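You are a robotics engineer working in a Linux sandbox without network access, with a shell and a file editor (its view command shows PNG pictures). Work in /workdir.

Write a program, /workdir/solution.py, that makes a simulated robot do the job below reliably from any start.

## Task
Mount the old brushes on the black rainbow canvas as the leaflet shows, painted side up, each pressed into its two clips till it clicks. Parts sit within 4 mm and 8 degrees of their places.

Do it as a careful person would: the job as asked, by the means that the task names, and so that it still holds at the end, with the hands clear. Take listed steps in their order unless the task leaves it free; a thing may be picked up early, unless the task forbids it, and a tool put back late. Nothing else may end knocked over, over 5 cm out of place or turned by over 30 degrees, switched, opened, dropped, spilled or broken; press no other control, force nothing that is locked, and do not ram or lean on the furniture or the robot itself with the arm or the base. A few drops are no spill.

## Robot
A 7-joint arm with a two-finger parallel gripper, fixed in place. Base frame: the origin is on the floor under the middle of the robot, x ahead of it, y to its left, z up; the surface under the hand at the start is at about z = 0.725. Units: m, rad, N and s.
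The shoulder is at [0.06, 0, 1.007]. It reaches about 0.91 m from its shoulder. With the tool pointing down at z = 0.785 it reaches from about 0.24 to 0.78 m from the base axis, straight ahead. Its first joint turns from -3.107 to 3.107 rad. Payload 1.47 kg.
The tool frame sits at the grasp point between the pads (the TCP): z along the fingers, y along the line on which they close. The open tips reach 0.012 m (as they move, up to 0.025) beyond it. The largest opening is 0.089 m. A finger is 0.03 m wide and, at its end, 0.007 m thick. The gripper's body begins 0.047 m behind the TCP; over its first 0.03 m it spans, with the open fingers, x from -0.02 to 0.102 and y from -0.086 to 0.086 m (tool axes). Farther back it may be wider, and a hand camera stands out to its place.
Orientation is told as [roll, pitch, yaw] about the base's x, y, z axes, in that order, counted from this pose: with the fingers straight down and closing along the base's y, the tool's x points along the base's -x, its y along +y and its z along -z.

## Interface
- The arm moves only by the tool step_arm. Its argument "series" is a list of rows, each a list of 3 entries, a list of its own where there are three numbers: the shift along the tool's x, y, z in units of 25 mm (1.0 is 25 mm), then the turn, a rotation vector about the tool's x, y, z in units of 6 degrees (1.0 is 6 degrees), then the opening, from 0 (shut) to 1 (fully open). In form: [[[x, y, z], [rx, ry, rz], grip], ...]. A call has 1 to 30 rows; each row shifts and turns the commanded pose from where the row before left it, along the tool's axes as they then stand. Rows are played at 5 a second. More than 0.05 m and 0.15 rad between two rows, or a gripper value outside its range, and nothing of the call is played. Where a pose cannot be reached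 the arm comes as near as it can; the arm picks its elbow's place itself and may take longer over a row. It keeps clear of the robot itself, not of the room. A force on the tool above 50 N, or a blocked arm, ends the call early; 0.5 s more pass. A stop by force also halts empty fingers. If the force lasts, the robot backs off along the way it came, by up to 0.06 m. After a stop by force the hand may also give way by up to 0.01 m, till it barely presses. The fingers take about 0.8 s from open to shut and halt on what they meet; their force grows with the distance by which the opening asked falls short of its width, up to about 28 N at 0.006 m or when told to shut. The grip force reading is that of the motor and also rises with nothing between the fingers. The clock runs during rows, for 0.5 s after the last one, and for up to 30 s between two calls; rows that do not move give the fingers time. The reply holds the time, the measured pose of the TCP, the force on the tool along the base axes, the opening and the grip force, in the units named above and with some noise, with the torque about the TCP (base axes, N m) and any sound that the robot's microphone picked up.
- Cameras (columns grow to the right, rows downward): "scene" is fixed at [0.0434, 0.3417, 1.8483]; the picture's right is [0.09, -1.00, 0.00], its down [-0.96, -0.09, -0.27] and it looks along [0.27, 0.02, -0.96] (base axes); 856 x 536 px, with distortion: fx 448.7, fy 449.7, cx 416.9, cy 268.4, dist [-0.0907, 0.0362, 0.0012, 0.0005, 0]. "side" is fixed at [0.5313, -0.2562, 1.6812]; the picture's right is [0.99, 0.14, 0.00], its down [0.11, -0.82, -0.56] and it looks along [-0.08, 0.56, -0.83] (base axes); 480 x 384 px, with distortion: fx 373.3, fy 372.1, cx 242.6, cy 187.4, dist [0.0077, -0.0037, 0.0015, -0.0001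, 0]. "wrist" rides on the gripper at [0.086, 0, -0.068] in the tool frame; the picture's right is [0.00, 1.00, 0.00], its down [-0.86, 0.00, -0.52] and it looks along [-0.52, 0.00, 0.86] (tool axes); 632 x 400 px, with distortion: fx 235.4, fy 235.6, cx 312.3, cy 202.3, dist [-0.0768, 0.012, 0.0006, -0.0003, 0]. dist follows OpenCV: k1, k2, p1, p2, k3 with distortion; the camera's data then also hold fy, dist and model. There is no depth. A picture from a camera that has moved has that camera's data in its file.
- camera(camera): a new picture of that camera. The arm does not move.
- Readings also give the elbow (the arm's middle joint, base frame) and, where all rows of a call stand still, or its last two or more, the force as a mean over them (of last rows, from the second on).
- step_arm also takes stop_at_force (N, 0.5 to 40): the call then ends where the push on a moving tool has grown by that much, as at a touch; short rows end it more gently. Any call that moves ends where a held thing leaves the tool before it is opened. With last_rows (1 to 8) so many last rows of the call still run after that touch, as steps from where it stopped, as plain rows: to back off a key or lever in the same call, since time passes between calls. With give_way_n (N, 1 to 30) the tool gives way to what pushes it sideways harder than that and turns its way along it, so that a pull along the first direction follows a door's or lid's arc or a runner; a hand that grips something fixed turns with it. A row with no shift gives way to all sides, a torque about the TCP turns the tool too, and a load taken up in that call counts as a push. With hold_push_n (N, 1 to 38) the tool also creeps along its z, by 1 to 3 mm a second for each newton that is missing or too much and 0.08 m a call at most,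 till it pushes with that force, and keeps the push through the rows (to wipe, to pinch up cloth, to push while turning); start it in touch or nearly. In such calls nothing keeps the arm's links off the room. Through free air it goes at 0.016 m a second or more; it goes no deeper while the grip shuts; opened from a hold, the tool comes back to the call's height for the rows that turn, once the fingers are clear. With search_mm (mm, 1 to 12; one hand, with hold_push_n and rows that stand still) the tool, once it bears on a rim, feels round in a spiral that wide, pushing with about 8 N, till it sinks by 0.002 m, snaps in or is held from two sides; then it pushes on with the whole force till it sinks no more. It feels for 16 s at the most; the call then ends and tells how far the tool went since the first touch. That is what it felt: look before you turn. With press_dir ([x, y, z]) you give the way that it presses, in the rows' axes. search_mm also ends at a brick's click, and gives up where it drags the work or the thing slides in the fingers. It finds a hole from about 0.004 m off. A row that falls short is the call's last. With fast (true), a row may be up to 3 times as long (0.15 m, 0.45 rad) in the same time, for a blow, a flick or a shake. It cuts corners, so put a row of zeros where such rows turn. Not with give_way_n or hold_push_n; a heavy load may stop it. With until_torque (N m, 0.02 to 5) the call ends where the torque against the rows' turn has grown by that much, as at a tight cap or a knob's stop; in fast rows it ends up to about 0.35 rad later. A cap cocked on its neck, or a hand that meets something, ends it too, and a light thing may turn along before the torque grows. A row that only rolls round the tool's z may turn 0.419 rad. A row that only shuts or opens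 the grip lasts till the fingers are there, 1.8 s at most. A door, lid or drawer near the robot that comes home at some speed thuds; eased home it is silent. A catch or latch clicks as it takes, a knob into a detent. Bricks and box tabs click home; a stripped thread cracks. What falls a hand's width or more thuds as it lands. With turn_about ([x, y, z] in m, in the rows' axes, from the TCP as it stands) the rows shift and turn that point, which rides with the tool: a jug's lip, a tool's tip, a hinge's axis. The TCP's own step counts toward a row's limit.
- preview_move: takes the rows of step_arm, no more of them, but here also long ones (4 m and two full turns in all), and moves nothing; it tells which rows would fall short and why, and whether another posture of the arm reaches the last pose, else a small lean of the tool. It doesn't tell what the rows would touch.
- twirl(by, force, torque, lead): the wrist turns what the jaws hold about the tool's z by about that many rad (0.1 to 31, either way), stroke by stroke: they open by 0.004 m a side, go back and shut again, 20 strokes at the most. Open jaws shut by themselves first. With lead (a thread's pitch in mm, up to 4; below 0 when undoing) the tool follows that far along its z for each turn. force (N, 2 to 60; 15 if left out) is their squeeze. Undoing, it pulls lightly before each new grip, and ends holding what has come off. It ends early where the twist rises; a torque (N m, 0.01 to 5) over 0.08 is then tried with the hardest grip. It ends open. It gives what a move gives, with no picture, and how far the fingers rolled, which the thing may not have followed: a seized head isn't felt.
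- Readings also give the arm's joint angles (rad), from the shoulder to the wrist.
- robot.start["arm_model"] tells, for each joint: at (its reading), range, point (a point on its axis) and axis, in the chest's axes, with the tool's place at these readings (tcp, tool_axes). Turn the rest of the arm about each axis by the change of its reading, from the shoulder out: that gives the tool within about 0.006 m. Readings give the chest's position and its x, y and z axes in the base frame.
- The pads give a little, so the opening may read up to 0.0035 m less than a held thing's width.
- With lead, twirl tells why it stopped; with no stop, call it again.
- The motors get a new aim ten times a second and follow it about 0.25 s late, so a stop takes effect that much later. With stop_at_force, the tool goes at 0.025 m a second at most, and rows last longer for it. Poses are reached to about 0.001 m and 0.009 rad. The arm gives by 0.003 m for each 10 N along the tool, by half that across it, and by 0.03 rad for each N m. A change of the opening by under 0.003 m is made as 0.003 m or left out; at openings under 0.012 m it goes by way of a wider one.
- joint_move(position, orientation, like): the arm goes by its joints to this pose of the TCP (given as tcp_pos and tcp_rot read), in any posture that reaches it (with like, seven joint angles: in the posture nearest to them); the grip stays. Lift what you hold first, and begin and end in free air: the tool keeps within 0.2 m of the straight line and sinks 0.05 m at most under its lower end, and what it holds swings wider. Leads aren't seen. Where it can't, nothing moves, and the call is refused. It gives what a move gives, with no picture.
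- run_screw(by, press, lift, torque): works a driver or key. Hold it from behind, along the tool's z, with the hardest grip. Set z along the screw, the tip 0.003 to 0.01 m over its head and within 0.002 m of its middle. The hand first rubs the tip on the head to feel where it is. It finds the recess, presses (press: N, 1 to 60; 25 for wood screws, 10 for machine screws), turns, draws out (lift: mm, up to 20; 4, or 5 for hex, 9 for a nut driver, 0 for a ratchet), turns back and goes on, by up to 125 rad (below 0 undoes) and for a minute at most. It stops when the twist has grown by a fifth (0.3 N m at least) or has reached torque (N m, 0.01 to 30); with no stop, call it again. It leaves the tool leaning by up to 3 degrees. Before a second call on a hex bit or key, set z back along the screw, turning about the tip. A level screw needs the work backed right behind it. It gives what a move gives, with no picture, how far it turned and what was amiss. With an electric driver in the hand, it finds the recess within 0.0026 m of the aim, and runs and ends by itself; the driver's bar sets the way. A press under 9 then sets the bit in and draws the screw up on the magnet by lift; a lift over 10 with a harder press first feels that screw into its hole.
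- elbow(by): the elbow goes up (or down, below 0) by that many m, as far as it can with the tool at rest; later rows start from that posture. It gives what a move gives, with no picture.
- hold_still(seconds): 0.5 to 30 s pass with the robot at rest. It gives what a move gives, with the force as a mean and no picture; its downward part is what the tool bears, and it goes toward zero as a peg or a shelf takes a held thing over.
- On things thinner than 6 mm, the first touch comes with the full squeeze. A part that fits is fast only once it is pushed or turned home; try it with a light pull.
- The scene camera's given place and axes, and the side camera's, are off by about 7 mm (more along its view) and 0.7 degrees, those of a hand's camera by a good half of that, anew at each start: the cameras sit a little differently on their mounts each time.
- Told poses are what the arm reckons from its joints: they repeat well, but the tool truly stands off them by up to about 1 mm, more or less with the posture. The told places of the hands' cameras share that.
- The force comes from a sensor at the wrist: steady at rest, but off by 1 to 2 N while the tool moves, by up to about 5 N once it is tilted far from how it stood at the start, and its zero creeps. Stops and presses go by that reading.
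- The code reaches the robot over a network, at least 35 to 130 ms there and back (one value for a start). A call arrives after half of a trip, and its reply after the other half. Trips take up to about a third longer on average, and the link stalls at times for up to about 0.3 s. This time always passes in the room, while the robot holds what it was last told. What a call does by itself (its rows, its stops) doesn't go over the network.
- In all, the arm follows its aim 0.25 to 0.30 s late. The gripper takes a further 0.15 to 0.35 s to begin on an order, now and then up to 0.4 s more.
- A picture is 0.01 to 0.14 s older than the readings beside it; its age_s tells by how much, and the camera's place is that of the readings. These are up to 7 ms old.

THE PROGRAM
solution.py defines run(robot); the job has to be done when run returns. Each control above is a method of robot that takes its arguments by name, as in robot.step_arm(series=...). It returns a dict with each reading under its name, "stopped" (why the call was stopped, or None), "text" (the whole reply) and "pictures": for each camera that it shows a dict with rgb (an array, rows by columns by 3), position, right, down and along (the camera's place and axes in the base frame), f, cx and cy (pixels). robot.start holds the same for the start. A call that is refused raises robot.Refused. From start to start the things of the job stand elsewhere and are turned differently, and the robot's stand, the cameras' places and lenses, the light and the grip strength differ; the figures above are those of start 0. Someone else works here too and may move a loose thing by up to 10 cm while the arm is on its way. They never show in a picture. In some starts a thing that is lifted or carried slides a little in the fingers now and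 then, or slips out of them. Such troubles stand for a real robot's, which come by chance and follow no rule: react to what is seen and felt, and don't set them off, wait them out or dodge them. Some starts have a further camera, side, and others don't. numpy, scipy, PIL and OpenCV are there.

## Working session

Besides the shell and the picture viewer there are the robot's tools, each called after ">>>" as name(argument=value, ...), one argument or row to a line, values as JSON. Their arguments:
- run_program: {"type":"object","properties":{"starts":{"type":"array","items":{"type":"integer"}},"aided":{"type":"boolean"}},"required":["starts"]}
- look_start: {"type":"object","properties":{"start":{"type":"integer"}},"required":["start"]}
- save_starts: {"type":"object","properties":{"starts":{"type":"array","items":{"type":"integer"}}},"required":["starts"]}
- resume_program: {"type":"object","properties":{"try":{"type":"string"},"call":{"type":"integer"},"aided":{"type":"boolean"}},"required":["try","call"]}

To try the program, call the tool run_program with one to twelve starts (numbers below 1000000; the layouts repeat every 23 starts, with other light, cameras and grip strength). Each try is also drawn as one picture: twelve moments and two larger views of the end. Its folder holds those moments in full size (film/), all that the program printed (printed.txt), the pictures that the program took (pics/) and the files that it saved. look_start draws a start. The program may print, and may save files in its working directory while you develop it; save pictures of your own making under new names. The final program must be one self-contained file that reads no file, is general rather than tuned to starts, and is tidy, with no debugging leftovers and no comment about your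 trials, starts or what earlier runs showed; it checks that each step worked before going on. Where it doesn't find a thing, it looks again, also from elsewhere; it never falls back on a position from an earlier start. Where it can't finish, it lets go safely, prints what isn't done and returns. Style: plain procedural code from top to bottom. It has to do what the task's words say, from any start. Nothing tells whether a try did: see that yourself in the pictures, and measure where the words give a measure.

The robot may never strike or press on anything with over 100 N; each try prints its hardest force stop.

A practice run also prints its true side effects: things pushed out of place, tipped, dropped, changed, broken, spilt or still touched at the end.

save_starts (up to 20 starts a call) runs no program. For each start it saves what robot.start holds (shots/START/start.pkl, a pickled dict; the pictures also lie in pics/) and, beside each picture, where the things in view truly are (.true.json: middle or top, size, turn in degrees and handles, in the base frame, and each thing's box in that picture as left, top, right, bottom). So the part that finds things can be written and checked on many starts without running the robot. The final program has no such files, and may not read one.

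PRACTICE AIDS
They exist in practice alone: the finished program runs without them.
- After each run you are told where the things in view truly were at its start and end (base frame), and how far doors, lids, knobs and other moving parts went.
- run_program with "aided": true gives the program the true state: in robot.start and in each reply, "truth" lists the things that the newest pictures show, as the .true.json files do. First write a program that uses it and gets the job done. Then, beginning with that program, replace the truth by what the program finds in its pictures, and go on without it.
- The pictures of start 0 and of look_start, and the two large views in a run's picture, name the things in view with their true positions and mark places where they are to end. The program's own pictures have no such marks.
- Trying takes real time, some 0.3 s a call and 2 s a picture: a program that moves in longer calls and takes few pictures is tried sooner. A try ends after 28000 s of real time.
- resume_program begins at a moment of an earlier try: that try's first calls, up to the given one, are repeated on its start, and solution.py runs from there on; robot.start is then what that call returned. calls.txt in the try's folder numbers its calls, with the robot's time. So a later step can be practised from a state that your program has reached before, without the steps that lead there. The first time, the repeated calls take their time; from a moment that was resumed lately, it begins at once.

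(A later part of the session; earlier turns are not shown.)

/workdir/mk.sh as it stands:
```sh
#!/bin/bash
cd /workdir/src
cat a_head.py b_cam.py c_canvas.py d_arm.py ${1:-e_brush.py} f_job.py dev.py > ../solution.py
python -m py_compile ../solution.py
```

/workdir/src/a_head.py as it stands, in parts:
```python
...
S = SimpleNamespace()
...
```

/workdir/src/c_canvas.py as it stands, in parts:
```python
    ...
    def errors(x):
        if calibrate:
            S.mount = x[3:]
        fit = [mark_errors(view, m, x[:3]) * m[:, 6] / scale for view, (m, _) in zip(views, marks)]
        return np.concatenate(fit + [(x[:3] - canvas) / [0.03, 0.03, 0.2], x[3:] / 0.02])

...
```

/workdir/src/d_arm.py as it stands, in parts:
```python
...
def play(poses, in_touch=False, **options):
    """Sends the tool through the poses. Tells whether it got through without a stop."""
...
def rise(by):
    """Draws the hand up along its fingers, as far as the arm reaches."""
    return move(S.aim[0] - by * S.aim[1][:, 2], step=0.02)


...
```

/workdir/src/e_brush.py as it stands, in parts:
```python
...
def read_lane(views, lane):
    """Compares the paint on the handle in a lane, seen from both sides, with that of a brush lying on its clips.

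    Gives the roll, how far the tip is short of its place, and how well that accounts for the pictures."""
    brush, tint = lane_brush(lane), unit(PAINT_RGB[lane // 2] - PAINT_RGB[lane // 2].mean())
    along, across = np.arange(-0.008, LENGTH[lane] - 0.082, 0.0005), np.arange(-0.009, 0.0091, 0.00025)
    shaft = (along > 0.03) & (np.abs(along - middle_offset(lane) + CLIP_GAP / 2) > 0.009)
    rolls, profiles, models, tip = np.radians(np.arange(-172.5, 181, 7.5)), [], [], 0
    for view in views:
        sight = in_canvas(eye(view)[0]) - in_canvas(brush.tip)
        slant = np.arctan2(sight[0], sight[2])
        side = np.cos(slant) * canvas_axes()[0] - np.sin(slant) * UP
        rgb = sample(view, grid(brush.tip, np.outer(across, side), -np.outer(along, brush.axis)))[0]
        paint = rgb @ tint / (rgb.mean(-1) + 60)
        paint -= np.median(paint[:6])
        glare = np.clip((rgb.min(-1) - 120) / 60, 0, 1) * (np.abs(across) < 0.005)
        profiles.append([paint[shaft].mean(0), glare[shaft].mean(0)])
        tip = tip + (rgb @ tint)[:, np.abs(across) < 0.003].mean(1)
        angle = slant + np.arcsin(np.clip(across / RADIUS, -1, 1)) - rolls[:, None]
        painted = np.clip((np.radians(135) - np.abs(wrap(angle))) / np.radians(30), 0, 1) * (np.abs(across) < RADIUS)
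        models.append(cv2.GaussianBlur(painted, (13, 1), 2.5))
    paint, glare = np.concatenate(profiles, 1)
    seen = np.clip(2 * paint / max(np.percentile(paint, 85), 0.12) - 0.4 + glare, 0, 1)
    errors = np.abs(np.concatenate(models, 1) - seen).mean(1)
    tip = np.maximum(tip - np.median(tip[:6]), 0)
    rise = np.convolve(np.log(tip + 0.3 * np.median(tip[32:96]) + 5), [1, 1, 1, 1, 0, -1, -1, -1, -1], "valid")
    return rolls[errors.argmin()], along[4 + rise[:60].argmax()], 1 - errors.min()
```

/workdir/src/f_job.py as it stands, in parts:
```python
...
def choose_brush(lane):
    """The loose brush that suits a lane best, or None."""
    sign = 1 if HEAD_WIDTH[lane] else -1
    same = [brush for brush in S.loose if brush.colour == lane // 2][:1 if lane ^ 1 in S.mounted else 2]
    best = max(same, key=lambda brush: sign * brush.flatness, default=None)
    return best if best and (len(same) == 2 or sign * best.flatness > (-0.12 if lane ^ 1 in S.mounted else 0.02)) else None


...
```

```bash
cd /workdir && cat src/f_job.py
```

```text
# ---------------------------------------------------------------- getting to know the table

# Camera places for looking over the table: u, v, height, heading and lean in degrees, and the fingers' opening.
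OVERVIEW = (0.0, 0.03, 0.37, 0, 13)
SURVEY = [(-0.10, -0.02, 0.23, 75, 0, 0.016), (-0.35, -0.09, 0.31, 0, 20, FULL_OPENING), (-0.37, 0.11, 0.32, 0, 28, FULL_OPENING),
          (0.37, 0.11, 0.32, 0, 28, FULL_OPENING), (0.35, -0.09, 0.31, 0, 20, FULL_OPENING), (0.10, -0.02, 0.23, -75, 0, 0.016)]


def begin(robot):
    """Draws the arm in and brings it into its plain posture, elbow up and wrist unwound."""
    start = robot.start
    S.robot, S.mount, S.held, S.opening, S.mounted, S.loose, S.lane = robot, np.zeros(6), None, 0.016, [], [], None
    S.model = {key: np.array(start["arm_model"][key], float) for key in ("at", "point", "axis", "tcp", "tool_axes")}
    S.model["axis"] /= np.linalg.norm(S.model["axis"], axis=1, keepdims=True)
    S.chest = np.array(start["chest position"], float)
    S.shoulder = S.chest + S.model["point"][1]
    S.first_view = make_view(start["pictures"]["wrist"])
    note(start)
    S.aim = (S.place, S.axes)
    inward = S.shoulder * [1, 1, 0] + 0.38 * level(outward(S.place)) + 1.08 * UP
    play([(S.place + t * (inward - S.place), S.axes) for t in np.linspace(0, 1, 11)[1:]])
    heading, unwind = heading_and_lean(S.axes)[0], S.joints[6]
    play([(inward, tool_axes(heading + t * unwind)) for t in np.linspace(0, 1, 23)[1:]])
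    straighten_arm()


def survey(overview, nudge=0.0):
    """Pictures of the whole table; a nudge shifts the camera's places, for a second look from elsewhere."""
    views = [overview]
    for u, v, height, heading, lean, opening in SURVEY:
        S.opening = opening
        views.append(look_from(u + nudge * np.sign(u), v - abs(nudge) / 2, height, heading, lean))
    return views


def list_loose(views):
    """Notes where the leaflet and the loose brushes are, and the colours of canvas and table in this light."""
    leaflet, contrast = spot_leaflet(views)
    if contrast > 0.3:
        S.leaflet = leaflet
    u, v = np.meshgrid(np.linspace(-0.2, 0.2, 41), np.linspace(0, 0.006, 4))
    S.cast = np.median(chroma(sample(views[0], on_canvas(u * 0.95, v + 0.116))[0]), (0, 1)) - np.float32([0, -0.035])
    S.table_tint = np.median(chroma(sample(views[0], on_canvas(u, v + 0.142, -0.018))[0]), (0, 1)) - S.cast
    S.loose = spot_brushes(views)
    DBG('leaflet', in_canvas(np.append(leaflet[:2], 0)), contrast, 'cast', S.cast, S.table_tint)
    DBG('loose', ' '.join('%d:%.2f/%.2f' % (b.colour, b.match, b.flatness) for b in sorted(S.loose, key=lambda b: b.colour)))


def find_canvas():
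    """Finds the canvas, learns how the hand camera sits, and looks over the table."""
    views = [make_view(picture, False) for name, picture in S.robot.start["pictures"].items() if name != "wrist"]
    first = outward(S.place)
    for swing in (0, -0.6, 0.6):
        heading = np.clip(first + swing, -0.9, 1.4)
        move(S.shoulder * [1, 1, 0] + 0.36 * level(heading) + 1.09 * UP, tool_axes(heading, 0.3 * level(heading)))
        guesses = sorted((spot_canvas(view) for view in views + [look()]), key=lambda guess: -guess[1])
        for guess, match in guesses[:2]:
            ahead = in_canvas(S.shoulder, guess)
            if match < 0.6 or not (-0.7 < ahead[1] < -0.2 and abs(ahead[0]) < 0.4):
                continue
            S.room, S.leaflet = guess, np.append(on_canvas(0, 0.15, canvas=guess)[:2], guess[2])
            overview = look_from(*OVERVIEW)
            S.canvas, match = spot_canvas(overview)
            S.canvas, share = fit_canvas([overview], S.canvas, [0.024, 0.016, 0.01])
            if match > 0.7 and np.linalg.norm(S.canvas[:2] - guess[:2]) < 0.15:
                S.room, S.leaflet = S.canvas, np.append(on_canvas(0, 0.15)[:2], S.canvas[2])
                views = survey(overview)
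                S.canvas, share = fit_canvas(views, S.canvas, [0.022, 0.016, 0.01, 0.006, 0.003, 0.003], True)
                DBG('canvas', S.canvas, share, S.mount * 1000)
                if share > 0.6:
                    S.room = S.canvas
                    list_loose(views)
                    return True
                S.mount = np.zeros(6)
        views = [make_view(S.robot.camera(camera="scene")["pictures"]["scene"], False)]
    return False


def follow_canvas(views, reaches=(0.005, 0.003)):
    """Follows the canvas in new pictures. Tells whether it is still about where it was."""
    free = [lane for lane in range(14) if lane not in S.mounted and lane != S.lane]
    canvas, share = fit_canvas(views, S.canvas, reaches, free_lanes=free)
    DBG('track', (canvas - S.canvas) * 1000, share)
    if share > 0.5:
        S.canvas = canvas
    return share > 0.5


def overview_canvas():
    """Takes a picture from high up and finds the canvas in it anew. Gives the picture."""
    S.opening = 0.016 if S.held is None else 0.0
    view = look_from(*OVERVIEW)
    if not follow_canvas([view]):
        S.canvas = fit_canvas([view], spot_canvas(view)[0], [0.024, 0.016, 0.01])[0]
        follow_canvas([view], (0.006, 0.004, 0.003))
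    return view


# ---------------------------------------------------------------- taking a brush

GRIP_DEPTH = 0.0045
WIDE, NARROW = 0.021, 0.017


def middle_offset(lane):
    """Distance from a seated brush's handle tip to the point midway between its clips."""
    return PEG_V[lane] - TIP_TO_PEG - CLIP_V[lane] + CLIP_GAP / 2


def grip_pose(brush, offset, pitch=0.0, roll=0.0):
    """Tool pose for a grip that far from the handle's tip, with the camera over the handle."""
    point = brush.tip - brush.axis * offset
    heading = bearing(brush.axis)
    axes = tool_axes(heading, np.arcsin(brush.axis[2]) * level(heading)) @ turn([roll, 0, 0]) @ turn([0, pitch, 0])
    wound = winding(point, axes)
    axes = axes @ turn([0, 0, wound - np.clip(wound, -2.96, 2.96)])
    place = point - (FINGER_END - GRIP_DEPTH + 0.012 * abs(np.sin(pitch))) * axes[:, 2]
    return place - max(TABLE_Z - lowest_finger(place, axes, 2 * RADIUS), 0) / -axes[2, 2] * axes[:, 2], axes


def lowest_finger(place, axes, opening):
    return place[2] + FINGER_END * axes[2, 2] - 0.015 * abs(axes[2, 0]) - (opening / 2 + 0.007) * abs(axes[2, 1])


def grip_sites(lane, clutter, tried):
    """Places for the fingers along a brush, with their costs. All of them miss the clips when the brush is laid."""
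    middle, sites = middle_offset(lane), []
    offsets = [(middle, 0), (middle - 0.008, 2), (middle + 0.008, 2), (middle + 0.051, 26 if HEAD_WIDTH[lane] else 14)]
    offsets += [(offset, 12 + 200 * (middle - 0.051 - offset)) for offset in np.arange(middle - 0.051, 0.014, -0.012)]
    for offset, cost in offsets:
        for aside, opening, extra in ((0, WIDE, 0), (0, NARROW, 3), (-0.0025, NARROW, 9), (0.0025, NARROW, 9)):
            blocked = 0
            if clutter is not None:
                across = np.abs(np.arange(-24, 25) * 0.001 - aside) - opening / 2
                rows = clutter[int(offset * 1000) + 4:int(offset * 1000) + 37]
                under = rows[:, (across > -0.0005) & (across < 0.008) & (np.abs(np.arange(-24, 25)) > 8)]
                blocked = np.sqrt(under.mean())
            again = sum(12 * (abs(offset - old.offset) < 0.02) + 12 * (offset == old.offset and aside == old.aside) for old in tried)
            sites.append(SimpleNamespace(offset=offset, aside=aside, opening=opening, blocked=blocked, cost=cost + extra + again))
    clearest = min(site.blocked for site in sites)
    for site in sites:
        site.cost += 120 * max(site.blocked - clearest - 0.12, 0)
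    return sorted(sites, key=lambda site: site.cost)


def plan_grip(brush, lane, clutter=None, tried=()):
    """The most upright grip that the arm can take with room to spare, or None."""
    leans = sorted((0.35 * abs(pitch) + 0.4 * abs(roll) + 0.06 * roll ** 2, pitch, roll)
                   for pitch in (0, 6, -6, 12, -12, 18, -18, 24) for roll in range(-26, 27, 2))
    best, best_lean = None, {}
    for site in grip_sites(lane, clutter, tried):
        if best and site.cost >= best.cost:
            break
        if site.offset not in best_lean:
            best_lean[site.offset] = (np.inf, 0, 0)
            for cost, pitch, roll in leans:
                if cost >= best_lean[site.offset][0]:
                    break
                place, axes = grip_pose(brush, site.offset, np.radians(pitch), np.radians(roll))
                gap = pose_gap(place, axes)
                gap = min(gap, pose_gap(place - 0.05 * axes[:, 2], axes)) if gap > 0 else gap
                cost += 1200 * max(0.02 - gap, 0)
                if gap > 0 and cost < best_lean[site.offset][0] and pose_gap(*grip_pose(lane_brush(lane), site.offset, np.radians(pitch))) > 0:
                    best_lean[site.offset] = (cost, np.radians(pitch), np.radians(roll))
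        cost, site.pitch, site.roll = best_lean[site.offset]
        site.cost += cost + 100 * abs(site.roll) * (site.opening == WIDE) * (brush.tip[2] < REST_Z - 0.006)
        if site.cost < (best.cost if best else np.inf):
            best = site
    return best


def look_across(pose, lane):
    """A close picture of a whole brush from one side, from a place with room for the hand."""
    options = []
    for spin, along in ((0, 0.08), (0.6, 0.06), (-0.6, 0.06), (1.57, 0), (-1.57, 0), (2.5, -0.06), (-2.5, -0.06), (3.14, -0.08)):
        for aside in (0.1, -0.1, 0.07, -0.07):
            for height, lean in ((0.17, 0), (0.17, 0.3), (0.22, 0), (0.22, 0.3), (0.2, 0.6)):
                axes = tool_axes(pose[3] + spin, lean * level(pose[3] + spin))
                place = pose[:3] + along * level(pose[3]) + aside * level(pose[3] + np.pi / 2) + height * UP - axes @ CAMERA_AT
                far = np.linalg.norm((place - S.shoulder)[:2])
                cost = 0.4 * abs(spin) + lean + 8 * height - 12 * abs(aside) + 2 * abs(far - 0.45) + 8 * (1 - sight_of(view_from(place, axes), pose))
                options.append((cost + (abs(winding(place, axes)) > 2.8), len(options), place, axes))
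    S.opening = 0.0
    for _, _, place, axes in sorted(options):
        if pose_gap(place, axes) > 0.025:
            travel(place, axes)
            TAG('side', lane)
            return look()
    return None


def look_down(brush, grip):
    """A picture of a brush from above its grip pose, with the camera as near over its tip as there is room."""
    place, axes = grip_pose(brush, grip.offset, grip.pitch, grip.roll)
    ahead = (brush.tip - place) @ axes[:, 0] - CAMERA_AT[0] + 0.004
    S.opening = 0.045
    for forth in (ahead, ahead - 0.015, ahead * 0.5, 0):
        spot = place + axes @ [forth, 0, -0.05]
        spot[2] = max(spot[2], place[2] + 0.045)
        if pose_gap(spot, axes) > 0.012 and abs(winding(spot, axes) - winding(place, axes)) < 1:
            break
    travel(spot, axes)
    return look()


def choose_brush(lane):
    """The loose brush that suits a lane best, or None."""
    sign = 1 if HEAD_WIDTH[lane] else -1
    same = [brush for brush in S.loose if brush.colour == lane // 2][:1 if lane ^ 1 in S.mounted else 2]
    best = max(same, key=lambda brush: sign * brush.flatness, default=None)
    return best if best and (len(same) == 2 or sign * best.flatness > (-0.12 if lane ^ 1 in S.mounted else 0.02)) else None


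def examine(found, lane):
    """Looks at a found brush from its side and from above. Gives its place and the clutter beside it, or None."""
    side = look_across(found.fits[lane][0], lane)
    if side is None:
        return None
    fits = see_again(side, lane, found.fits[lane][0])
    pose, match = fits[lane]
    DBG('side', match, flatness(fits), found.flatness, PERR(pose, lane))
    if max(fit[1] for fit in fits.values()) < 0.5 or paint_colour([side], pose) != lane // 2:
        return None
    found.fits, found.flatness = fits, found.flatness + flatness(fits) / 3
    grip = plan_grip(as_brush(pose, lane), lane)
    if grip is None or choose_brush(lane) is not found:
        return None
    TAG('hover', lane)
    above = look_down(as_brush(pose, lane), grip)
    pose, match = see_in_depth([side, above], lane, pose)
    DBG('hover', match, PERR(pose, lane))
    brush = as_brush(pose, lane)
    return (brush, clutter_beside(above, brush, lane)) if match > 0.45 else None


def close_on(brush, grip):
    """Feels its way down round a brush and shuts the fingers. Tells whether they hold something of its size."""
    place, axes = grip_pose(brush, grip.offset, grip.pitch, grip.roll)
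    place = place + grip.aside * level(bearing(brush.axis) - np.pi / 2)
    S.opening = grip.opening
    if not travel(place - 0.03 * axes[:, 2], axes):
        return False
    touched = feel_down(place, axes)
    short = (place - S.place) @ axes[:, 2]
    DBG('down', touched, 'short', short * 1000, 'low', (lowest_finger(S.place, S.axes, S.opening) - TABLE_Z) * 1000, 'err', (S.place - place) @ axes * 1000, S.force, S.joints)
    if short > 0.003:
        return False
    if lowest_finger(place, axes, grip.opening) < TABLE_Z + 0.0005:
        S.aim_down = place + 0.001 * axes[:, 2]
        play([(S.aim_down, axes)], in_touch=True)
    set_opening(0.0)
    DBG('shut', S.width, S.force, (S.place - place) @ axes * 1000)
    return 0.006 < S.width < 0.024


def take(brush, clutter, lane, tried):
    """Grips a brush where the fingers have room, and lifts it. Gives the grip, or None."""
    for _ in range(4):
        grip = plan_grip(brush, lane, clutter, tried)
        DBG('grip', grip)
        if grip is None:
            return None
        tried.append(grip)
        if close_on(brush, grip):
            S.held = (np.array([brush.tip, brush.tip - brush.axis * LENGTH[lane]]) - S.place) @ S.axes * [1, 0, 1]
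            TAG('shut', lane)
            grip.view = look()
            rise(max(CARRY_Z - brush.tip[2] + brush.axis[2] * grip.offset, 0.04))
            return grip if still_held() else None
        shut = S.opening == 0
        set_opening(grip.opening)
        rise(0.04)
        if shut:
            return None
    return None


def still_held():
    if S.width < 0.005:
        S.held = None
    return S.held is not None


# ---------------------------------------------------------------- mounting a brush

def hold_pose(brush, roll):
    """Tool pose that puts the held brush where the given one lies."""
    along = unit(S.held[0] - S.held[1])
    axes = tool_axes(bearing(brush.axis)) @ turn([roll, 0, 0]) @ turn([0, np.arctan2(along[2], along[0]), 0])
    return brush.tip - axes @ S.held[0], axes


def let_go():
    set_opening(max(S.width, 2 * RADIUS) + 0.0045)
    S.held = None
    rise(0.035)


def lay(lane, grip):
    """Carries the held brush to its lane, lays it on the lips of its clips and lets go. Tells whether it got there."""
    roll = np.clip(grip.roll / 2, -0.14, 0.14)
    for _ in range(3):
        place, axes = hold_pose(lane_brush(lane), roll)
        ahead = canvas_axes()[1]
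        spot = place + 0.05 * UP + (0.105 - (place + axes @ CAMERA_AT - on_canvas(0, 0)) @ ahead) * ahead
        travel(spot, axes @ turn([0, max(0.0, 0.14 - grip.pitch), 0]))
        if not still_held():
            return False
        TAG('carry', lane)
        view = look()
        if follow_canvas([view]):
            break
        overview_canvas()
    S.held = slide_in_hand(grip.view, view)
    place, axes = hold_pose(lane_brush(lane), roll)
    move(place - 0.02 * axes[:, 2], axes, 0.02)
    if not still_held():
        return False
    touched = feel_down(place, axes, 0.008)
    DBG('laid', touched, (S.place - place) @ axes * 1000, S.force, S.width, S.joints)
    let_go()
    return True


def inspect(lane):
    """Looks at a lane from both sides. Gives the brush's roll and how far it is short of its peg, or None if none lies there."""
    for _ in range(2):
        axes, views = tool_axes(S.canvas[2] + np.pi / 2, 0.2 * canvas_axes()[1]), []
        S.opening = 0.0
        for side in (-1, 1):
            travel(on_canvas(LANE_U[lane] + side * 0.125, PEG_V[lane], 0.135) - axes @ CAMERA_AT, axes)
            TAG('lane', lane)
            views.append(look())
        if follow_canvas(views):
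            roll, short, match = read_lane(views, lane)
            DBG('inspect', np.degrees(roll), short * 1000, match)
            return (roll, short) if match > 0.84 else None
        overview_canvas()
    return None


def regrip(lane, first_lean, last_lean, shift=0.0):
    """Takes the brush off its clips' lips, rolls it by leaning the hand, shifts it toward the peg and lays it back."""
    def pose(lean, lift=0.0, along=0.0):
        brush = lane_brush(lane, SEAT_HEIGHT + 0.001 + lift)
        return grip_pose(brush, middle_offset(lane) - along, 0.0, lean)

    start = -np.clip(shift, -0.007, 0.007)
    place, axes = pose(first_lean, along=start)
    S.opening = 0.0185
    travel(place - 0.03 * axes[:, 2], axes)
    feel_down(place, axes)
    if (place - S.place) @ axes[:, 2] < 0.003:
        set_opening(0.0)
    held = 0.009 < S.width < 0.0145
    DBG('regrip', first_lean, last_lean, shift, held, S.width, (S.place - place) @ axes * 1000)
    if held:
        play([pose(first_lean, 0.004, start)] + [pose(lean, 0.004, start + shift) for lean in np.linspace(first_lean, last_lean, 7)])
        feel_down(*pose(last_lean, 0.0, start + shift), 0.002)
    let_go()
    return held


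def set_right(lane, steps, shift):
    """Rolls the brush to the right by so many of its handle's eight faces, and shifts it toward the peg."""
    leans = [(0.0, 0.58)] * steps + [(0.0, 0.0)] if steps >= 0 else [(0.56, 0.0)] * -steps
    return all(regrip(lane, *pair, shift if k == 0 else 0.0) for k, pair in enumerate(leans))


def press(lane):
    """Presses the brush down between its clips with the shut fingertips. Tells whether it clicked."""
    axes = tool_axes(S.canvas[2] + np.pi / 2)
    top = on_canvas(LANE_U[lane], CLIP_V[lane] - CLIP_GAP / 2, SEAT_HEIGHT + 0.001 + RADIUS + FINGER_END)
    S.opening = 0.0
    travel(top + 0.02 * UP, axes)
    play(poses_between(S.aim, (top + 0.002 * UP, axes), 0.006) + [(top + 0.002 * UP, axes)] * 2)
    rest, aim, clicked, push = S.force, top + 0.002 * UP, False, np.zeros(3)
    while not clicked and push[2] < 41 and aim[2] > top[2] - 0.034 and S.place[2] > top[2] - 0.005:
        down = 0.005 if push[2] < 2 else 0.0025
        aim = aim - down * UP - 0.46 * min(down, max(top[2] - aim[2] + down, 0)) * level(outward(top)) + 0.0001 * push * [1, 1, 0]
        if not play([(aim, axes)], in_touch=True):
            break
        push, clicked = S.force - rest, heard_click()
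        DBG('  press', (aim - top) * 1000, (S.place - top) * 1000, push, S.sounds)
    play(poses_between(S.aim, (top + 0.002 * UP, axes), 0.008) + [(top + 0.03 * UP, axes)])
    DBG('pressed', clicked, heard_click(), push[2])
    return clicked or heard_click()


def heard_click():
    return "snap" in S.sounds or "click" in S.sounds


def seat(lane):
    """Sets the brush that lies in a lane right and presses it home. Tells whether it clicked."""
    corrections, presses, pressed = 0, 0, False
    while presses < 3 and corrections < 6:
        state = inspect(lane)
        if state is None:
            return False
        roll, short = state
        doubt = np.radians(10 if pressed else 27 if corrections < 2 else 55)
        steps = -int(np.sign(roll) * max(round(abs(roll) / (np.pi / 4)), 1)) if abs(roll) > doubt else 0
        if steps or pressed or abs(short) > 0.0017 + 0.0007 * corrections:
            corrections, pressed = corrections + 1, False
            if not set_right(lane, steps, short if abs(short) > 0.0007 else 0.0):
                return False
        elif press(lane):
            return True
        else:
            presses, pressed = presses + 1, True
    return False


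def mount(lane):
    """Fetches a lane's brush and mounts it. Looks over the table again whenever the brush isn't where it was seen."""
    S.lane, tried = lane, []
    for attempt in range(6):
        if abs(S.joints[2]) > 0.9:
            go_home()
        found = choose_brush(lane)
        sight = found and examine(found, lane)
        if found and not sight and choose_brush(lane) not in (found, None):
            continue
        grip = sight and take(*sight, lane, tried)
        if grip:
            S.loose.remove(found)
            tried = []
            if lay(lane, grip) and seat(lane):
                return True
        TAG('survey', lane)
        list_loose(survey(overview_canvas(), 0.03 * (attempt % 3 - 1) * (attempt > 0)))
    return False


def run(robot):
    begin(robot)
    DBG('begin', S.joints)
    if not find_canvas():
        print("Not done: the canvas was not found.")
        return
    for lane in LANES():
        if mount(lane):
            S.mounted.append(lane)
        DBG('LANE', lane, lane in S.mounted)
    TAG('end', -1)
    overview_canvas()
    go_home()
```

```bash
cd /workdir && cat src/dev.py; cat v23.py; cat par.sh lane.sh; cat dat.py; cat fin.py
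```

```text
# ---- development only
import pickle, time, traceback
np.set_printoptions(precision=3, suppress=True, linewidth=220)
NAMES = [('flat ' if HEAD_WIDTH[i] else 'pointed ') + COLOURS[i // 2] + ' brush' for i in range(14)]
D = SimpleNamespace(log=[], tag=('survey', -1), truth={}, last=None, calls=0)
OUT = []
def DBG(*a): OUT.append(' '.join(map(str, ('[%d %.0f]' % (D.calls, D.last['t'] if D.last else 0), *[round(float(x), 4) if isinstance(x, (float, np.floating)) else x for x in a]))).replace('\n', ' ').replace('np.float64', '').replace('namespace', ''))
def TAG(*a): D.tag = a
def TRUE_CANVAS():
    t = D.truth['black rainbow canvas']; return np.array([*t['centre'][:2], np.radians(t['yaw'])])
KEYS = {0: [0.228, 0.464], 1: [0.468, -0.256], 2: [0.436, 0.249], 3: [0.043, 0.432], 4: [0.417, 0.333], 5: [0.389, 0.154], 6: [0.445, 0.054], 7: [0.432, 0.255], 8: [0.431, 0.03], 9: [0.436, -0.309], 10: [0.462, -0.03], 11: [0.05, 0.373], 12: [0.247, 0.422], 13: [0.377, 0.106], 14: [0.37, 0.128], 15: [0.213, 0.452], 16: [0.298, 0.321], 17: [0.413, 0.139], 18: [0.449, -0.113], 19: [0.532, -0.027], 20: [0.462, 0.269], 21: [0.427, 0.271], 22: [0.456, -0.08]}
TEST = {}
def LANES():
    k = min(KEYS, key=lambda k: np.linalg.norm(np.array(KEYS[k]) - S.robot.start['tcp_pos'][:2])); DBG('layout', k)
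    return TEST.get(k, range(14))
def PERR(pose, lane):
    t = D.truth.get(NAMES[lane])
    if not t: return ''
    d = pose[:3] - t['centre']; h = level(pose[3])
    return 'err %s z%.4f p%.1f t%d' % ((np.array([d @ h, d @ np.cross(UP, h), d[2]]) * 1000).round(1), pose[2], np.degrees(pose[4]), t['tilt'])
class Rec:
    def __init__(s, robot): s.r = robot; s.start = robot.start; s.Refused = robot.Refused; s.upd(robot.start, 'start')
    def upd(s, r, what):
        for t in r.get('truth') or []:
            old = D.truth.get(t['name']); D.truth[t['name']] = t
            if old and 'rest' not in t['name'] and t['name'] != (NAMES[D.tag[1]] if D.tag[0] in ('shut', 'carry', 'lane') else '') and np.linalg.norm(np.array(old['centre']) - t['centre']) > 0.0045:
                DBG('MOVED', t['name'], old['centre'], t['centre'], old['yaw'], t['yaw'], D.tag)
    def __getattr__(s, name):
        def f(**kw):
            r = getattr(s.r, name)(**kw); D.calls += 1
            if name == 'camera':
                s.upd(r, name)
                D.log.append(dict(tag=D.tag, cam=kw['camera'], pic=r['pictures'][kw['camera']], truth=r.get('truth'), known=dict(D.truth), width=S.width, place=S.place, axes=S.axes, held=S.held, canvas=getattr(S, 'canvas', None), mount=S.mount, call=D.calls))
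                if D.tag[0] in ('carry', 'lane', 'shut') and r.get('truth'):
                    t = D.truth[NAMES[D.tag[1]]]
                    if S.held is not None: DBG('  truth in hand', D.tag[0], ((np.array(t['centre']) - S.place) @ S.axes - S.held.mean(0)) * 1000, t['tilt'])
                    else: DBG('  truth in lane', (in_canvas(np.array(t['centre']), TRUE_CANVAS()) - [LANE_U[D.tag[1]], PEG_V[D.tag[1]] - 0.0053 - LENGTH[D.tag[1]] / 2, SEAT_HEIGHT]) * 1000, t['yaw'] - D.truth['black rainbow canvas']['yaw'], t['tilt'])
            else:
                if 't' in r: D.last = r
                extra = [l for l in r['text'].splitlines() if not l.startswith(('chest', 'elbow:', 'joint a', 't:', 'tcp', 'ft_', 'moment', 'grip', 'stops so', 'joints allow', 'mean force'))]
                if name != 'step_arm' or extra or r['stopped']: DBG('  >', name, str(r['stopped'])[:70], extra, r.get('joint angles'))
                elif not kw.get('stop_at_force') and len(kw['series']) > 1 and np.linalg.norm(np.array(r['tcp_pos']) - S.aim[0]) > 0.003: DBG('  > OFF', (np.array(r['tcp_pos']) - S.aim[0]) * 1000, r['joint angles'], r['ft_force'])
            return r
        return f
_run = run
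def run(robot):
    t0 = time.process_time()
    try: _run(Rec(robot))
    except Exception: print(traceback.format_exc())
    pickle.dump(D.log, open('log.pkl', 'wb'))
    DBG('cpu', time.process_time() - t0, 'pictures', len(D.log))
    open('dbg.txt', 'w').write('\n'.join(OUT) + '\n')
from dat import *
for d in sys.argv[1:]:
    L=load(d);setup(L);out=[];E=[];H=[]
    for k in range(14):
        es=[e for e in L if e['tag']==('lane',k)]
        if not es: continue
        t=es[-1]['known'][NAMES[k]]
        views=[e['view'] for e in es[:2]]
        S.canvas,share=fit_canvas(views,es[0]['canvas'],[0.003,0.002],free_lanes=range(k+1,14))
        c=es[-1]['known']['black rainbow canvas'];c=np.array([*c['centre'][:2],np.radians(c['yaw'])])
        o=(in_canvas(np.array(t['centre']),c)-[LANE_U[k],PEG_V[k]-0.0053-LENGTH[k]/2,SEAT_HEIGHT])*1000
        r,a,q=read_lane(views,k)
        if t['tilt']<3: E.append([np.degrees(r),-a*1000-o[1],q])
        else: out.append('%d T%d r%d a%.1f q%.2f'%(k,t['tilt'],np.degrees(r),-a*1000-o[1],q))
        if k<13: out.append('e%.2f'%read_lane(views,k+1)[2]) if k%4==0 else 0
        e=[e for e in L if e['tag']==('carry',k)][-1];e0=[e for e in L if e['tag']==('shut',k)][-1]
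    E=np.array(E);print(d[9:],'roll',E[:,0].astype(int),'tip %.2f+-%.2f'%(E[:,1].mean(),E[:,1].std()),E[:,1].round(1),'q',E[:,2].min().round(2),out)
#!/bin/bash
# par.sh script dirs...
export OMP_NUM_THREADS=1 OPENBLAS_NUM_THREADS=1
s=$1; shift; n=$#; h=$(( (n+1)/2 ))
python $s "${@:1:$h}" > /tmp/a1 2>&1 & python $s "${@:$((h+1))}" > /tmp/a2 2>&1; wait; cat /tmp/a1 /tmp/a2
#!/bin/bash
# lane.sh dir lane
if [ $2 = 0 ]; then awk '/canvas/{f=1} f{print} /LANE 0/{exit}' $1/dbg.txt; else awk "/LANE $(($2-1)) /{f=1;next} f{print} /LANE $2 /{exit}" $1/dbg.txt; fi | grep -v "  press" | grep -v "\['heard: snap'\]" | sed -e 's/: the force on the tool changed.*\] \[/ [/' -e 's/\(\.[0-9]\{3\}\)[0-9]*/\1/g' | cut -c1-190
import sys,pickle,glob,numpy as np,cv2
from solution import *
import solution as M
from mont import *
def load(d):
    L=pickle.load(open(d+'/log.pkl','rb'))
    S.mount=L[-1]['mount']
    for e in L: e['view']=make_view(e['pic'],e['cam']=='wrist',e['width'])
    t=L[0]['known'].get('black rainbow canvas')
    if t: S.room=S.canvas=np.array([*t['centre'][:2],np.radians(t['yaw'])])
    return L
def tbrush(e,lane):
    t=e['known'][NAMES[lane]]; c=np.array(t['centre']); h=level(np.radians(t['yaw'])+np.pi/2)
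    if lane==12 and t['tilt'] in range(80,100): h=level(np.radians(t['yaw'])+np.pi)
    rise_=max(t['foot_top_z'][1]-t['foot_top_z'][0]-0.012,0)/LENGTH[lane] if t['tilt']<20 else abs(c[2]-0.731)*2/LENGTH[lane]*(c[2]<0.746)
    def far(p):
        u,v,_=in_canvas(p,S.room); return np.hypot(abs(u)-0.35,v-np.clip(v,-0.1,0.08))
    sign=1 if far(c+h*0.09)<far(c-h*0.09) else -1
    h=unit(h+sign*rise_*UP)
    return SimpleNamespace(tip=c+h*LENGTH[lane]/2,axis=h,tilt=t['tilt'])
def strip(view,b,s,t):
    p=b.tip-np.outer(s,b.axis)
    n=np.cross(b.axis,eye(view)[0]-b.tip); n=unit(n)
    return sample(view,p[:,None]+t[None,:,None]*n)
RUNS=sorted(glob.glob('runs/01[01]_*'))
def setup(L):
    rgb,seen=sample(L[1]['view'],on_canvas(*np.meshgrid(np.linspace(-0.18,0.18,40),np.linspace(0.04,0.07,5))))
    S.cast=(np.median(chroma(rgb)[seen],0)-[0,-0.035]).astype(np.float32)
    S.survey=[e['view'] for e in L if e['tag'][0]=='survey'][-7:]
    S.leaflet=spot_leaflet(S.survey)[0]; S.mounted=[]
    return [e for e in L if e['tag'][0]=='survey'][-1]
def perr(pose,e,lane):
    b=tbrush(e,lane); c=b.tip-b.axis*LENGTH[lane]/2; d=pose[:3]-c; h=unit(b.axis*[1,1,0])
    return np.array([d@h*1000,d@np.cross(UP,h)*1000,d[2]*1000,np.degrees(wrap(pose[3]-bearing(b.axis))),np.degrees(pose[4]-np.arcsin(b.axis[2]))]).round(1)
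def draw(view,pose,lane,scale=1):
    im=up(view.rgb.astype(np.uint8),scale);s=np.linspace(0,LENGTH[lane],40);w,t=half_width(lane,s);ax=brush_axes(pose)
    side=unit(np.cross(ax,eye(view)[0]-pose[:3]));h=np.sqrt(w**2+(t**2-w**2)*side[2]**2);line=pose[:3]+(LENGTH[lane]/2-s)[:,None]*ax
    for p in project(view,np.vstack([line+h[:,None]*side,line-h[:,None]*side])): cv2.circle(im,tuple(((p+0.5)*scale-0.5).round().astype(int).tolist()),1,(0,255,255),-1)
    return im
import sys,pickle,numpy as np
from solution import *
for d in sys.argv[1:]:
    L=pickle.load(open(d+'/log.pkl','rb'));K=L[-1]['known'];t=K['black rainbow canvas'];c=np.array([*t['centre'][:2],np.radians(t['yaw'])])
    for i,n in enumerate(NAMES):
        b=K[n];print(i,((in_canvas(np.array(b['centre']),c)-[LANE_U[i],PEG_V[i]-0.0053-LENGTH[i]/2,SEAT_HEIGHT])*1000).round(1),b['tilt'],b['foot_top_z'],end=' | ')
    print()
```

```bash
cd /workdir && python - <<'E'
import re
p='src/e_brush.py';s=open(p).read()
old=s[s.index("    rise = np.convolve(np.log(tip"):]
new='''    rise = np.convolve(np.log(tip + 0.1 * np.median(tip[32:96]) + 5), [1, 1, 1, 1, 0, -1, -1, -1, -1], "valid")[:60]
    first = np.argmax(rise > 0.55 * rise.max())
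    return rolls[errors.argmin()], along[4 + first + rise[first:first + 7].argmax()], 1 - errors.min()


'''
open(p,'w').write(s.replace(old,new))
E
./mk.sh && ./par.sh v23.py runs/01[01]*
```

```text
start0 roll [-7  7  7  7  7  0 14 14  0 14 14 14 14] tip 0.18+-0.55 [-0.5  0.3 -0.  -0.3  0.4  0.1 -0.3  1.2  0.2 -0.8  0.3  1.1  0.6] q 0.94 ['e0.75', 'e0.75', 'e0.75', '9 T45 r-14 a0.5 q0.95', 'e0.75']
start13 roll [7 7 0 0 0 7 0 0 0 0 0 0 0 7] tip 0.18+-0.55 [-0.   0.5  0.1  0.6 -0.1  0.6  0.1  0.3 -0.3  0.5 -0.1 -0.4 -0.9  1.6] q 0.93 ['e0.75', 'e0.75', 'e0.75', 'e0.76']
start1 roll [ 0  7  0  0  0  0  7  0  0  0  0  7 14] tip -0.79+-0.77 [-0.2  0.   0.3  0.1 -1.1 -0.8 -0.6 -1.3 -2.3 -2.  -1.3 -0.8 -0.3] q 0.91 ['e0.75', 'e0.75', 'e0.75', 'e0.75']
start16 roll [-7  7  0  0 -7 -7 -7 -7  7  0  7 -7  7] tip 0.08+-0.63 [-0.8  0.  -0.5  0.2  0.8  0.5 -0.1 -0.3 -0.5  0.8 -0.3 -0.2  1.5] q 0.94 ['e0.76', 'e0.76', 'e0.76', '12 T90 r82 a0.9 q0.94', 'e0.76']
start17 roll [ 0 -7 -7  0 -7  0  7  0  7  7 14  0] tip 0.64+-0.68 [ 0.2  1.4  1.7  1.5  0.4 -0.3  0.7  0.5 -0.6  0.2  0.7  1.2] q 0.94 ['e0.76', 'e0.76', 'e0.76', 'e0.76']
start18 roll [ 0  7  0  0  7  7  7  0 14  7  7] tip 0.15+-0.55 [-0.5  0.2 -0.1 -0.6  0.1  0.3  0.4  0.5 -0.6  0.6  1.4] q 0.94 ['e0.76', '3 T27 r22 a0.0 q0.95', 'e0.75', '8 T90 r-75 a-0.2 q0.94', 'e0.76']
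start20 roll [ -7  -7 -14  -7  -7   0  14   0  14  22  14] tip 0.80+-0.85 [ 2.7 -0.1  0.1  2.  -0.   0.7  0.9  0.4  0.1  0.8  1.3] q 0.92 ['e0.75', '4 T45 r29 a2.0 q0.97', 'e0.74', 'e0.75', '9 T158 r37 a4.1 q0.86', 'e0.75', '13 T45 r-45 a1.3 q0.95']
start4 roll [ 7  7  7  7  7  7 14  7  0  0  7 14] tip -1.21+-0.81 [-2.7 -2.2 -0.4 -1.  -0.9 -1.9 -0.4 -0.6 -1.5  0.1 -1.9 -1.1] q 0.93 ['e0.76', 'e0.76', '12 T45 r-29 a-0.4 q0.95', 'e0.76']
start8 roll [ 7  0  0  0  0  0  0  0  0  0  0  0 14] tip 0.66+-1.40 [ 3.3  3.4  0.9 -0.8  1.8  0.3 -0.1 -0.9 -0.3 -0.8 -0.2  0.5  1.3] q 0.89 ['e0.75', 'e0.74', 'e0.75', '9 T122 r-22 a4.5 q0.90', 'e0.75']
start9 roll [ 0  0  0  0  0  0  0  0  7  0  0 14] tip 0.05+-0.52 [ 0.7  0.4 -0.   0.2 -0.1 -0.8 -0.3 -0.  -0.6 -0.3  0.2  1.2] q 0.92 ['e0.75', 'e0.75', 'e0.75']
```

```bash
cd /workdir && sed -i 's/^TEST = {}/TEST = {0: [9, 10], 4: [8, 13], 9: [2, 4], 13: [4, 5], 17: [3, 6, 12], 18: [8, 12], 1: [6, 10], 20: [9]}/' src/dev.py && python - <<'E'
p='/workdir/src/f_job.py';s=open(p).read()
s=s.replace("""        S.aim_down = place + 0.001 * axes[:, 2]
        play([(S.aim_down, axes)], in_touch=True)""","""        play([(place + 0.001 * axes[:, 2], axes)], in_touch=True)""")
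open(p,'w').write(s)
E
./mk.sh
```

```text
(no output)
```

>>> run_program(
  starts=[0,13],
  aided=true,
)

```text
start 0: the program ran to its end; ended at 62 s after 27 calls; force stops 0; side effects: relief pink round is still touched; picture: runs/012_start0/film.png
truly, at the start (base frame, m): black rainbow canvas middle [0.394, 0.379, 0.744], turned -42.0 degrees; flat green brush middle [0.113, 0.56, 0.749], turned 51.0 degrees; pointed green brush middle [0.127, 0.689, 0.742], turned 27.0 degrees; flat yellow brush middle [0.086, 0.522, 0.749], turned 51.0 degrees; pointed yellow brush middle [0.599, 0.095, 0.749], turned -155.0 degrees; pointed orange brush middle [0.768, 0.168, 0.749], turned -155.0 degrees; flat orange brush middle [0.23, 0.701, 0.749], turned 51.0 degrees; flat red brush middle [0.166, 0.344, 0.731], turned -135.0 degrees; pointed red brush middle [0.147, 0.591, 0.749], turned 51.0 degrees; flat pink brush middle [0.726, 0.15, 0.749], turned -155.0 degrees; pointed pink brush middle [0.491, 0.024, 0.731], turned 35.0 degrees; pointed purple brush middle [0.772, 0.288, 0.731], turned 31.0 degrees; flat purple brush middle [0.643, 0.109, 0.749], turned -155.0 degrees; pointed blue brush middle [0.259, 0.737, 0.749], turned 51.0 degrees; flat blue brush middle [0.559, 0.072, 0.749], turned -155.0 degrees; brush rest middle [0.171, 0.631, 0.735], turned -39.0 degrees
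truly, at the end (base frame, m): black rainbow canvas middle [0.394, 0.379, 0.744], turned -42.0 degrees; flat green brush middle [0.113, 0.56, 0.749], turned 51.0 degrees; pointed green brush middle [0.127, 0.689, 0.742], turned 27.0 degrees; flat yellow brush middle [0.086, 0.522, 0.749], turned 51.0 degrees; pointed yellow brush middle [0.599, 0.095, 0.749], turned -155.0 degrees; pointed orange brush middle [0.768, 0.168, 0.749], turned -155.0 degrees; flat orange brush middle [0.23, 0.701, 0.749], turned 51.0 degrees; flat red brush middle [0.166, 0.344, 0.731], turned -135.0 degrees; pointed red brush middle [0.147, 0.591, 0.749], turned 51.0 degrees; flat pink brush middle [0.726, 0.15, 0.749], turned -155.0 degrees; pointed pink brush middle [0.489, 0.022, 0.798], turned 35.0 degrees; pointed purple brush middle [0.772, 0.288, 0.731], turned 31.0 degrees; flat purple brush middle [0.643, 0.109, 0.749], turned -155.0 degrees; pointed blue brush middle [0.259, 0.737, 0.749], turned 51.0 degrees; flat blue brush middle [0.559, 0.072, 0.749], turned -155.0 degrees; brush rest middle [0.646, 0.104, 0.735], turned -65.0 degrees
Traceback (most recent call last):
  File "solution.py", line 1259, in run
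    try: _run(Rec(robot))
         ~~~~^^^^^^^^^^^^
  File "solution.py", line 1204, in run
    if mount(lane):
       ~~~~~^^^^^^
  File "solution.py", line 1188, in mount
    S.loose.remove(found)
    ~~~~~~~~~~~~~~^^^^^^^
ValueError: The truth value of an array with more than one element is ambiguous. Use a.any() or a.all()

start 13: the program ran to its end; ended at 161 s after 97 calls; force stops 0; side effects: none; picture: runs/012_start13/film.png
truly, at the start (base frame, m): black rainbow canvas middle [0.412, 0.39, 0.744], turned -43.0 degrees; flat green brush middle [0.1, 0.569, 0.749], turned 46.0 degrees; pointed green brush middle [0.192, 0.332, 0.731], turned 38.0 degrees; flat yellow brush middle [0.07, 0.534, 0.749], turned 46.0 degrees; pointed yellow brush middle [0.63, 0.095, 0.749], turned -122.0 degrees; pointed orange brush middle [0.79, 0.266, 0.731], turned -143.0 degrees; flat orange brush middle [0.301, 0.783, 0.731], turned -136.0 degrees; flat red brush middle [0.199, 0.665, 0.749], turned 46.0 degrees; pointed red brush middle [0.137, 0.597, 0.749], turned 46.0 degrees; flat pink brush middle [0.705, 0.211, 0.749], turned -122.0 degrees; pointed pink brush middle [0.543, -0.026, 0.731], turned 68.0 degrees; pointed purple brush middle [0.69, 0.166, 0.749], turned -122.0 degrees; flat purple brush middle [0.66, 0.131, 0.749], turned -122.0 degrees; pointed blue brush middle [0.231, 0.739, 0.749], turned 27.0 degrees; flat blue brush middle [0.609, 0.054, 0.749], turned -122.0 degrees; brush rest middle [0.665, 0.128, 0.735], turned -32.0 degrees
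truly, at the end (base frame, m): black rainbow canvas middle [0.411, 0.39, 0.744], turned -43.0 degrees; flat green brush middle [0.1, 0.569, 0.749], turned 46.0 degrees; pointed green brush middle [0.192, 0.332, 0.731], turned 38.0 degrees; flat yellow brush middle [0.07, 0.534, 0.749], turned 46.0 degrees; pointed yellow brush middle [0.63, 0.095, 0.749], turned -122.0 degrees; pointed orange brush middle [0.354, 0.429, 0.757], turned -43.0 degrees; flat orange brush middle [0.376, 0.413, 0.757], turned -42.0 degrees; flat red brush middle [0.199, 0.665, 0.749], turned 46.0 degrees; pointed red brush middle [0.137, 0.597, 0.749], turned 46.0 degrees; flat pink brush middle [0.705, 0.211, 0.749], turned -122.0 degrees; pointed pink brush middle [0.543, -0.026, 0.731], turned 68.0 degrees; pointed purple brush middle [0.69, 0.166, 0.749], turned -122.0 degrees; flat purple brush middle [0.66, 0.131, 0.749], turned -122.0 degrees; pointed blue brush middle [0.231, 0.739, 0.749], turned 27.0 degrees; flat blue brush middle [0.609, 0.054, 0.749], turned -122.0 degrees
```

```bash
cd /workdir && cat runs/012_start13/dbg.txt | cut -c1-220; cat runs/012_start0/dbg.txt | cut -c1-220
```

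```text
[3 9]   > joint_move None [] [0.319, -0.333, 0.002, 2.053, 0.003, 1.422, -0.288]
[3 9] begin [ 0.319 -0.333  0.002  2.053  0.003  1.422 -0.288]
[19 34] canvas [ 0.411  0.389 -0.744] 0.9435 [-0.276  1.062  2.837  0.477 -2.532 -0.357]
[19 34] leaflet [ 0.008  0.156 -0.743] 0.9069 cast [-0.027 -0.029] [0.061 0.155]
[19 34] loose 0:0.78/0.10 0:0.76/-0.10 1:0.53/0.09 1:0.46/-0.09 2:0.87/-0.12 2:0.86/0.12 3:0.91/0.17 3:0.89/-0.10 3:0.32/0.03 4:0.71/0.10 4:0.53/-0.03 5:0.87/0.27 5:0.86/-0.25 6:0.98/-0.19 6:0.93/0.32
[19 34] layout 13
[21 53]   > joint_move None [] [0.812, -0.337, 0.021, 2.142, 0.007, 1.335, -0.007]
[23 57] side 0.8751 -0.108 -0.1222 err [-1.6 -1.9 -0.6] z0.7304 p0.2 t0
[25 60] hover 0.8442 err [-1.2 -1.6  0. ] z0.7310 p0.0 t0
[25 60] grip (offset=(0.09035), aside=0, opening=0.017, blocked=(0.01924901119763841), cost=(17.2), pitch=(0.20943951023931956), roll=(0.17453292519943295))
[27 64] down False short 0.711 low 0.2037 err [-0.323  0.277 -0.711] [0.  0.3 0.7] [ 0.487  1.318 -0.281  0.651  0.124  0.974  1.33 ]
[29 66] shut 0.0124 [-1. -1.  3.] [-0.184  0.541 -0.21 ]
[30 66]   truth in hand shut [ 0.848 -0.024  0.07 ] 5
[33 73]   truth in hand carry [1.614 0.051 0.184] 1
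[33 73] track [0.372 0.041 0.882] 0.9536
[33 73]   likeness 0.8904 868
[35 77] laid False [-0.937  0.363 -0.272] [ 0.9 -1.1  0.2] 0.0124 [ 0.74   0.363  0.204  2.262 -0.023  0.305  0.122]
[39 81]   truth in lane [-0.286  0.149  1.   ] -1.0 1
[41 83]   truth in lane [-0.286  0.149  1.   ] -1.0 1
[41 83] track [-0.914 -0.321  1.468] 0.9123
[41 83] inspect 7.5 -0.5 0.9672
[44 88]   press [-0.783 -1.137 -3.   ] [-0.205 -0.956 -0.5  ] [ 0.4 -0.3  3.8] 
[45 88]   press [-1.395 -2.114 -5.5  ] [-0.205 -0.856 -0.7  ] [-0.6 -1.3  8.5] 
[46 89]   press [-2.107 -3.191 -8.   ] [-0.205 -0.856 -0.8  ] [ 0.1 -0.8 11.1] 
[47 90]   > step_arm None ['heard: snap'] [0.803, 0.433, 0.171, 2.039, -0.117, 0.672, 0.22]
[47 90]   press [ -2.749  -4.218 -10.5  ] [-0.105 -1.356 -1.7  ] [ 0.4  0.2 13.4] heard: snap
[48 91] pressed True False 13.4
[48 91] LANE 4 True
[50 94] side 0.9137 0.0982 0.1162 err [-2.2 -1.9  0.3] z0.7313 p0.6 t0
[52 98] hover 0.79 err [-1.4 -1.8  0. ] z0.7310 p0.0 t0
[52 98] grip (offset=(0.08984999999999999), aside=0, opening=0.017, blocked=(0.1369119876716323), cost=(51.06271909564814), pitch=(-0.20943951023931956), roll=(0.3490658503988659))
[54 104] down False short 0.0446 low -0.5013 err [-0.926 -0.532 -0.045] [-1.3  0.2  1.7] [1.25  1.306 0.026 0.719 0.019 0.71  1.991]
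[56 106] shut 0.0128 [-0.4  0.8  2.7] [-0.198 -0.827  0.672]
[57 106]   truth in hand shut [ 1.526 -0.83   0.324] 2
[60 112]   truth in hand carry [ 1.573 -0.473  0.255] 24
[60 112] track [ 0.401 -0.164 -0.263] 0.9618
[60 112]   likeness 0.9627 828
[62 115]   > step_arm stopped in row 7: the force on the tool changed by as much as was aske ["stopped in row 7: the force on the tool changed by as much as was asked; the commanded pose now lies on the row's line, as fa
[62 115] laid True [ 0.012  0.462 -2.479] [0.1 0.  0.1] 0.0124 [ 0.606  0.606  0.286  1.754 -0.019  1.011  0.026]
[66 119]   truth in lane [-0.231  0.23   1.   ] -1.0 24
[68 122]   truth in lane [-0.231  0.23   1.   ] -1.0 24
[68 122] track [-0.366  0.073  0.187] 0.8986
[68 122] inspect -30.0 -0.5 0.898
[70 126]   > step_arm stopped in row 10: the force on the tool changed by as much as was ask ["stopped in row 10: the force on the tool changed by as much as was asked; the commanded pose now lies on the row's line, as f
[71 127] regrip 0.0 0.58 0.0 True 0.0128 [-0.724  0.257 -1.2  ]
[73 131]   > step_arm stopped in row 2: the force on the tool changed by as much as was aske ["stopped in row 2: the force on the tool changed by as much as was asked; the commanded pose now lies on the row's line, as fa
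[78 139] regrip 0.0 0.0 0.0 True 0.0121 [-0.079  0.073  0.6  ]
[84 146]   truth in lane [-0.101 -0.48   1.   ] 1.0 1
[86 148]   truth in lane [-0.101 -0.48   1.   ] 1.0 1
[86 148] track [-0.516  0.543 -1.962] 0.9078
[86 148] inspect 7.5 0.0 0.9628
[89 152]   press [-0.838 -1.096 -3.   ] [-0.424 -0.821 -0.4  ] [0.  0.2 3.8] 
[90 153]   press [-1.537 -1.99  -5.5  ] [-0.424 -0.621 -0.5  ] [-0.4 -0.9  8.2] 
[91 154]   press [-2.275 -2.994 -8.   ] [-0.324 -0.621 -0.6  ] [ 0.1 -0.6 11.3] 
[92 155]   > step_arm None ['heard: snap'] [0.579, 0.44, 0.351, 2.056, -0.243, 0.675, 0.264]
[92 155]   press [ -2.964  -3.967 -10.5  ] [-0.424 -0.621 -1.3  ] [ 0.3  0.1 14. ] heard: snap
[93 156] pressed True False 14.0
[93 156] LANE 5 True
[95 158] track [-0.259  0.131  0.003] 0.982
[97 161]   > joint_move None [] [0.808, -0.335, 0.023, 2.142, 0.012, 1.337, -0.014]
[97 161] cpu 19.9759 pictures 23
[2 8] begin [ 0.888 -0.351  0.274  2.054  0.094  1.426 -0.073]
[18 32] canvas [ 0.394  0.379 -0.738] 0.9353 [ 1.545 -1.297 -2.621  3.207 -4.492 -5.223]
[18 32] leaflet [ 0.013  0.177 -0.743] 0.9146 cast [-0.028  0.024] [0.065 0.166]
[18 32] loose 0:0.76/-0.11 0:0.74/0.09 1:0.46/-0.15 1:0.43/0.09 2:0.69/0.07 2:0.62/-0.18 3:0.82/-0.08 3:0.78/0.09 4:0.68/0.12 4:0.53/-0.03 5:0.86/0.24 5:0.85/-0.22 6:0.97/-0.18 6:0.92/0.33 6:0.32/0.14
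[18 32] layout 0
[20 54] side 0.7592 -0.0454 -0.0312 err [-0.4  1.  -0.5] z0.7305 p-0.1 t45
[22 56] hover 0.7283 err [-0.4 -0.3  0. ] z0.7310 p0.0 t45
[22 56] grip (offset=(0.07135), aside=-0.0025, opening=0.017, blocked=(0.07468255234484768), cost=(11.0), pitch=(0.0), roll=(0.0))
[24 60] down False short -0.1 low 1.3391 err [-0.195 -0.142  0.1  ] [0.  0.5 0. ] [-0.707  0.384  0.744  2.405 -0.548  0.513 -1.689]
[25 61] shut 0.0119 [0.  0.3 0.1] [-0.138 -0.225  0.2  ]
[26 61]   truth in hand shut [-0.155 -0.256  0.006] 45
[27 62] cpu 18.9456 pictures 11
```

```bash
cd /workdir && python - <<'E'
p='/workdir/src/f_job.py';s=open(p).read()
s=s.replace("""        if found and not sight and choose_brush(lane) not in (found, None):
            continue
""","""        if found and not sight and (choose_brush(lane) or found) is not found:
            continue
""")
s=s.replace("            S.loose.remove(found)\n            tried = []\n","            S.loose, tried = [brush for brush in S.loose if brush is not found], []\n")
open(p,'w').write(s)
E
./mk.sh
```

```text
(no output)
```

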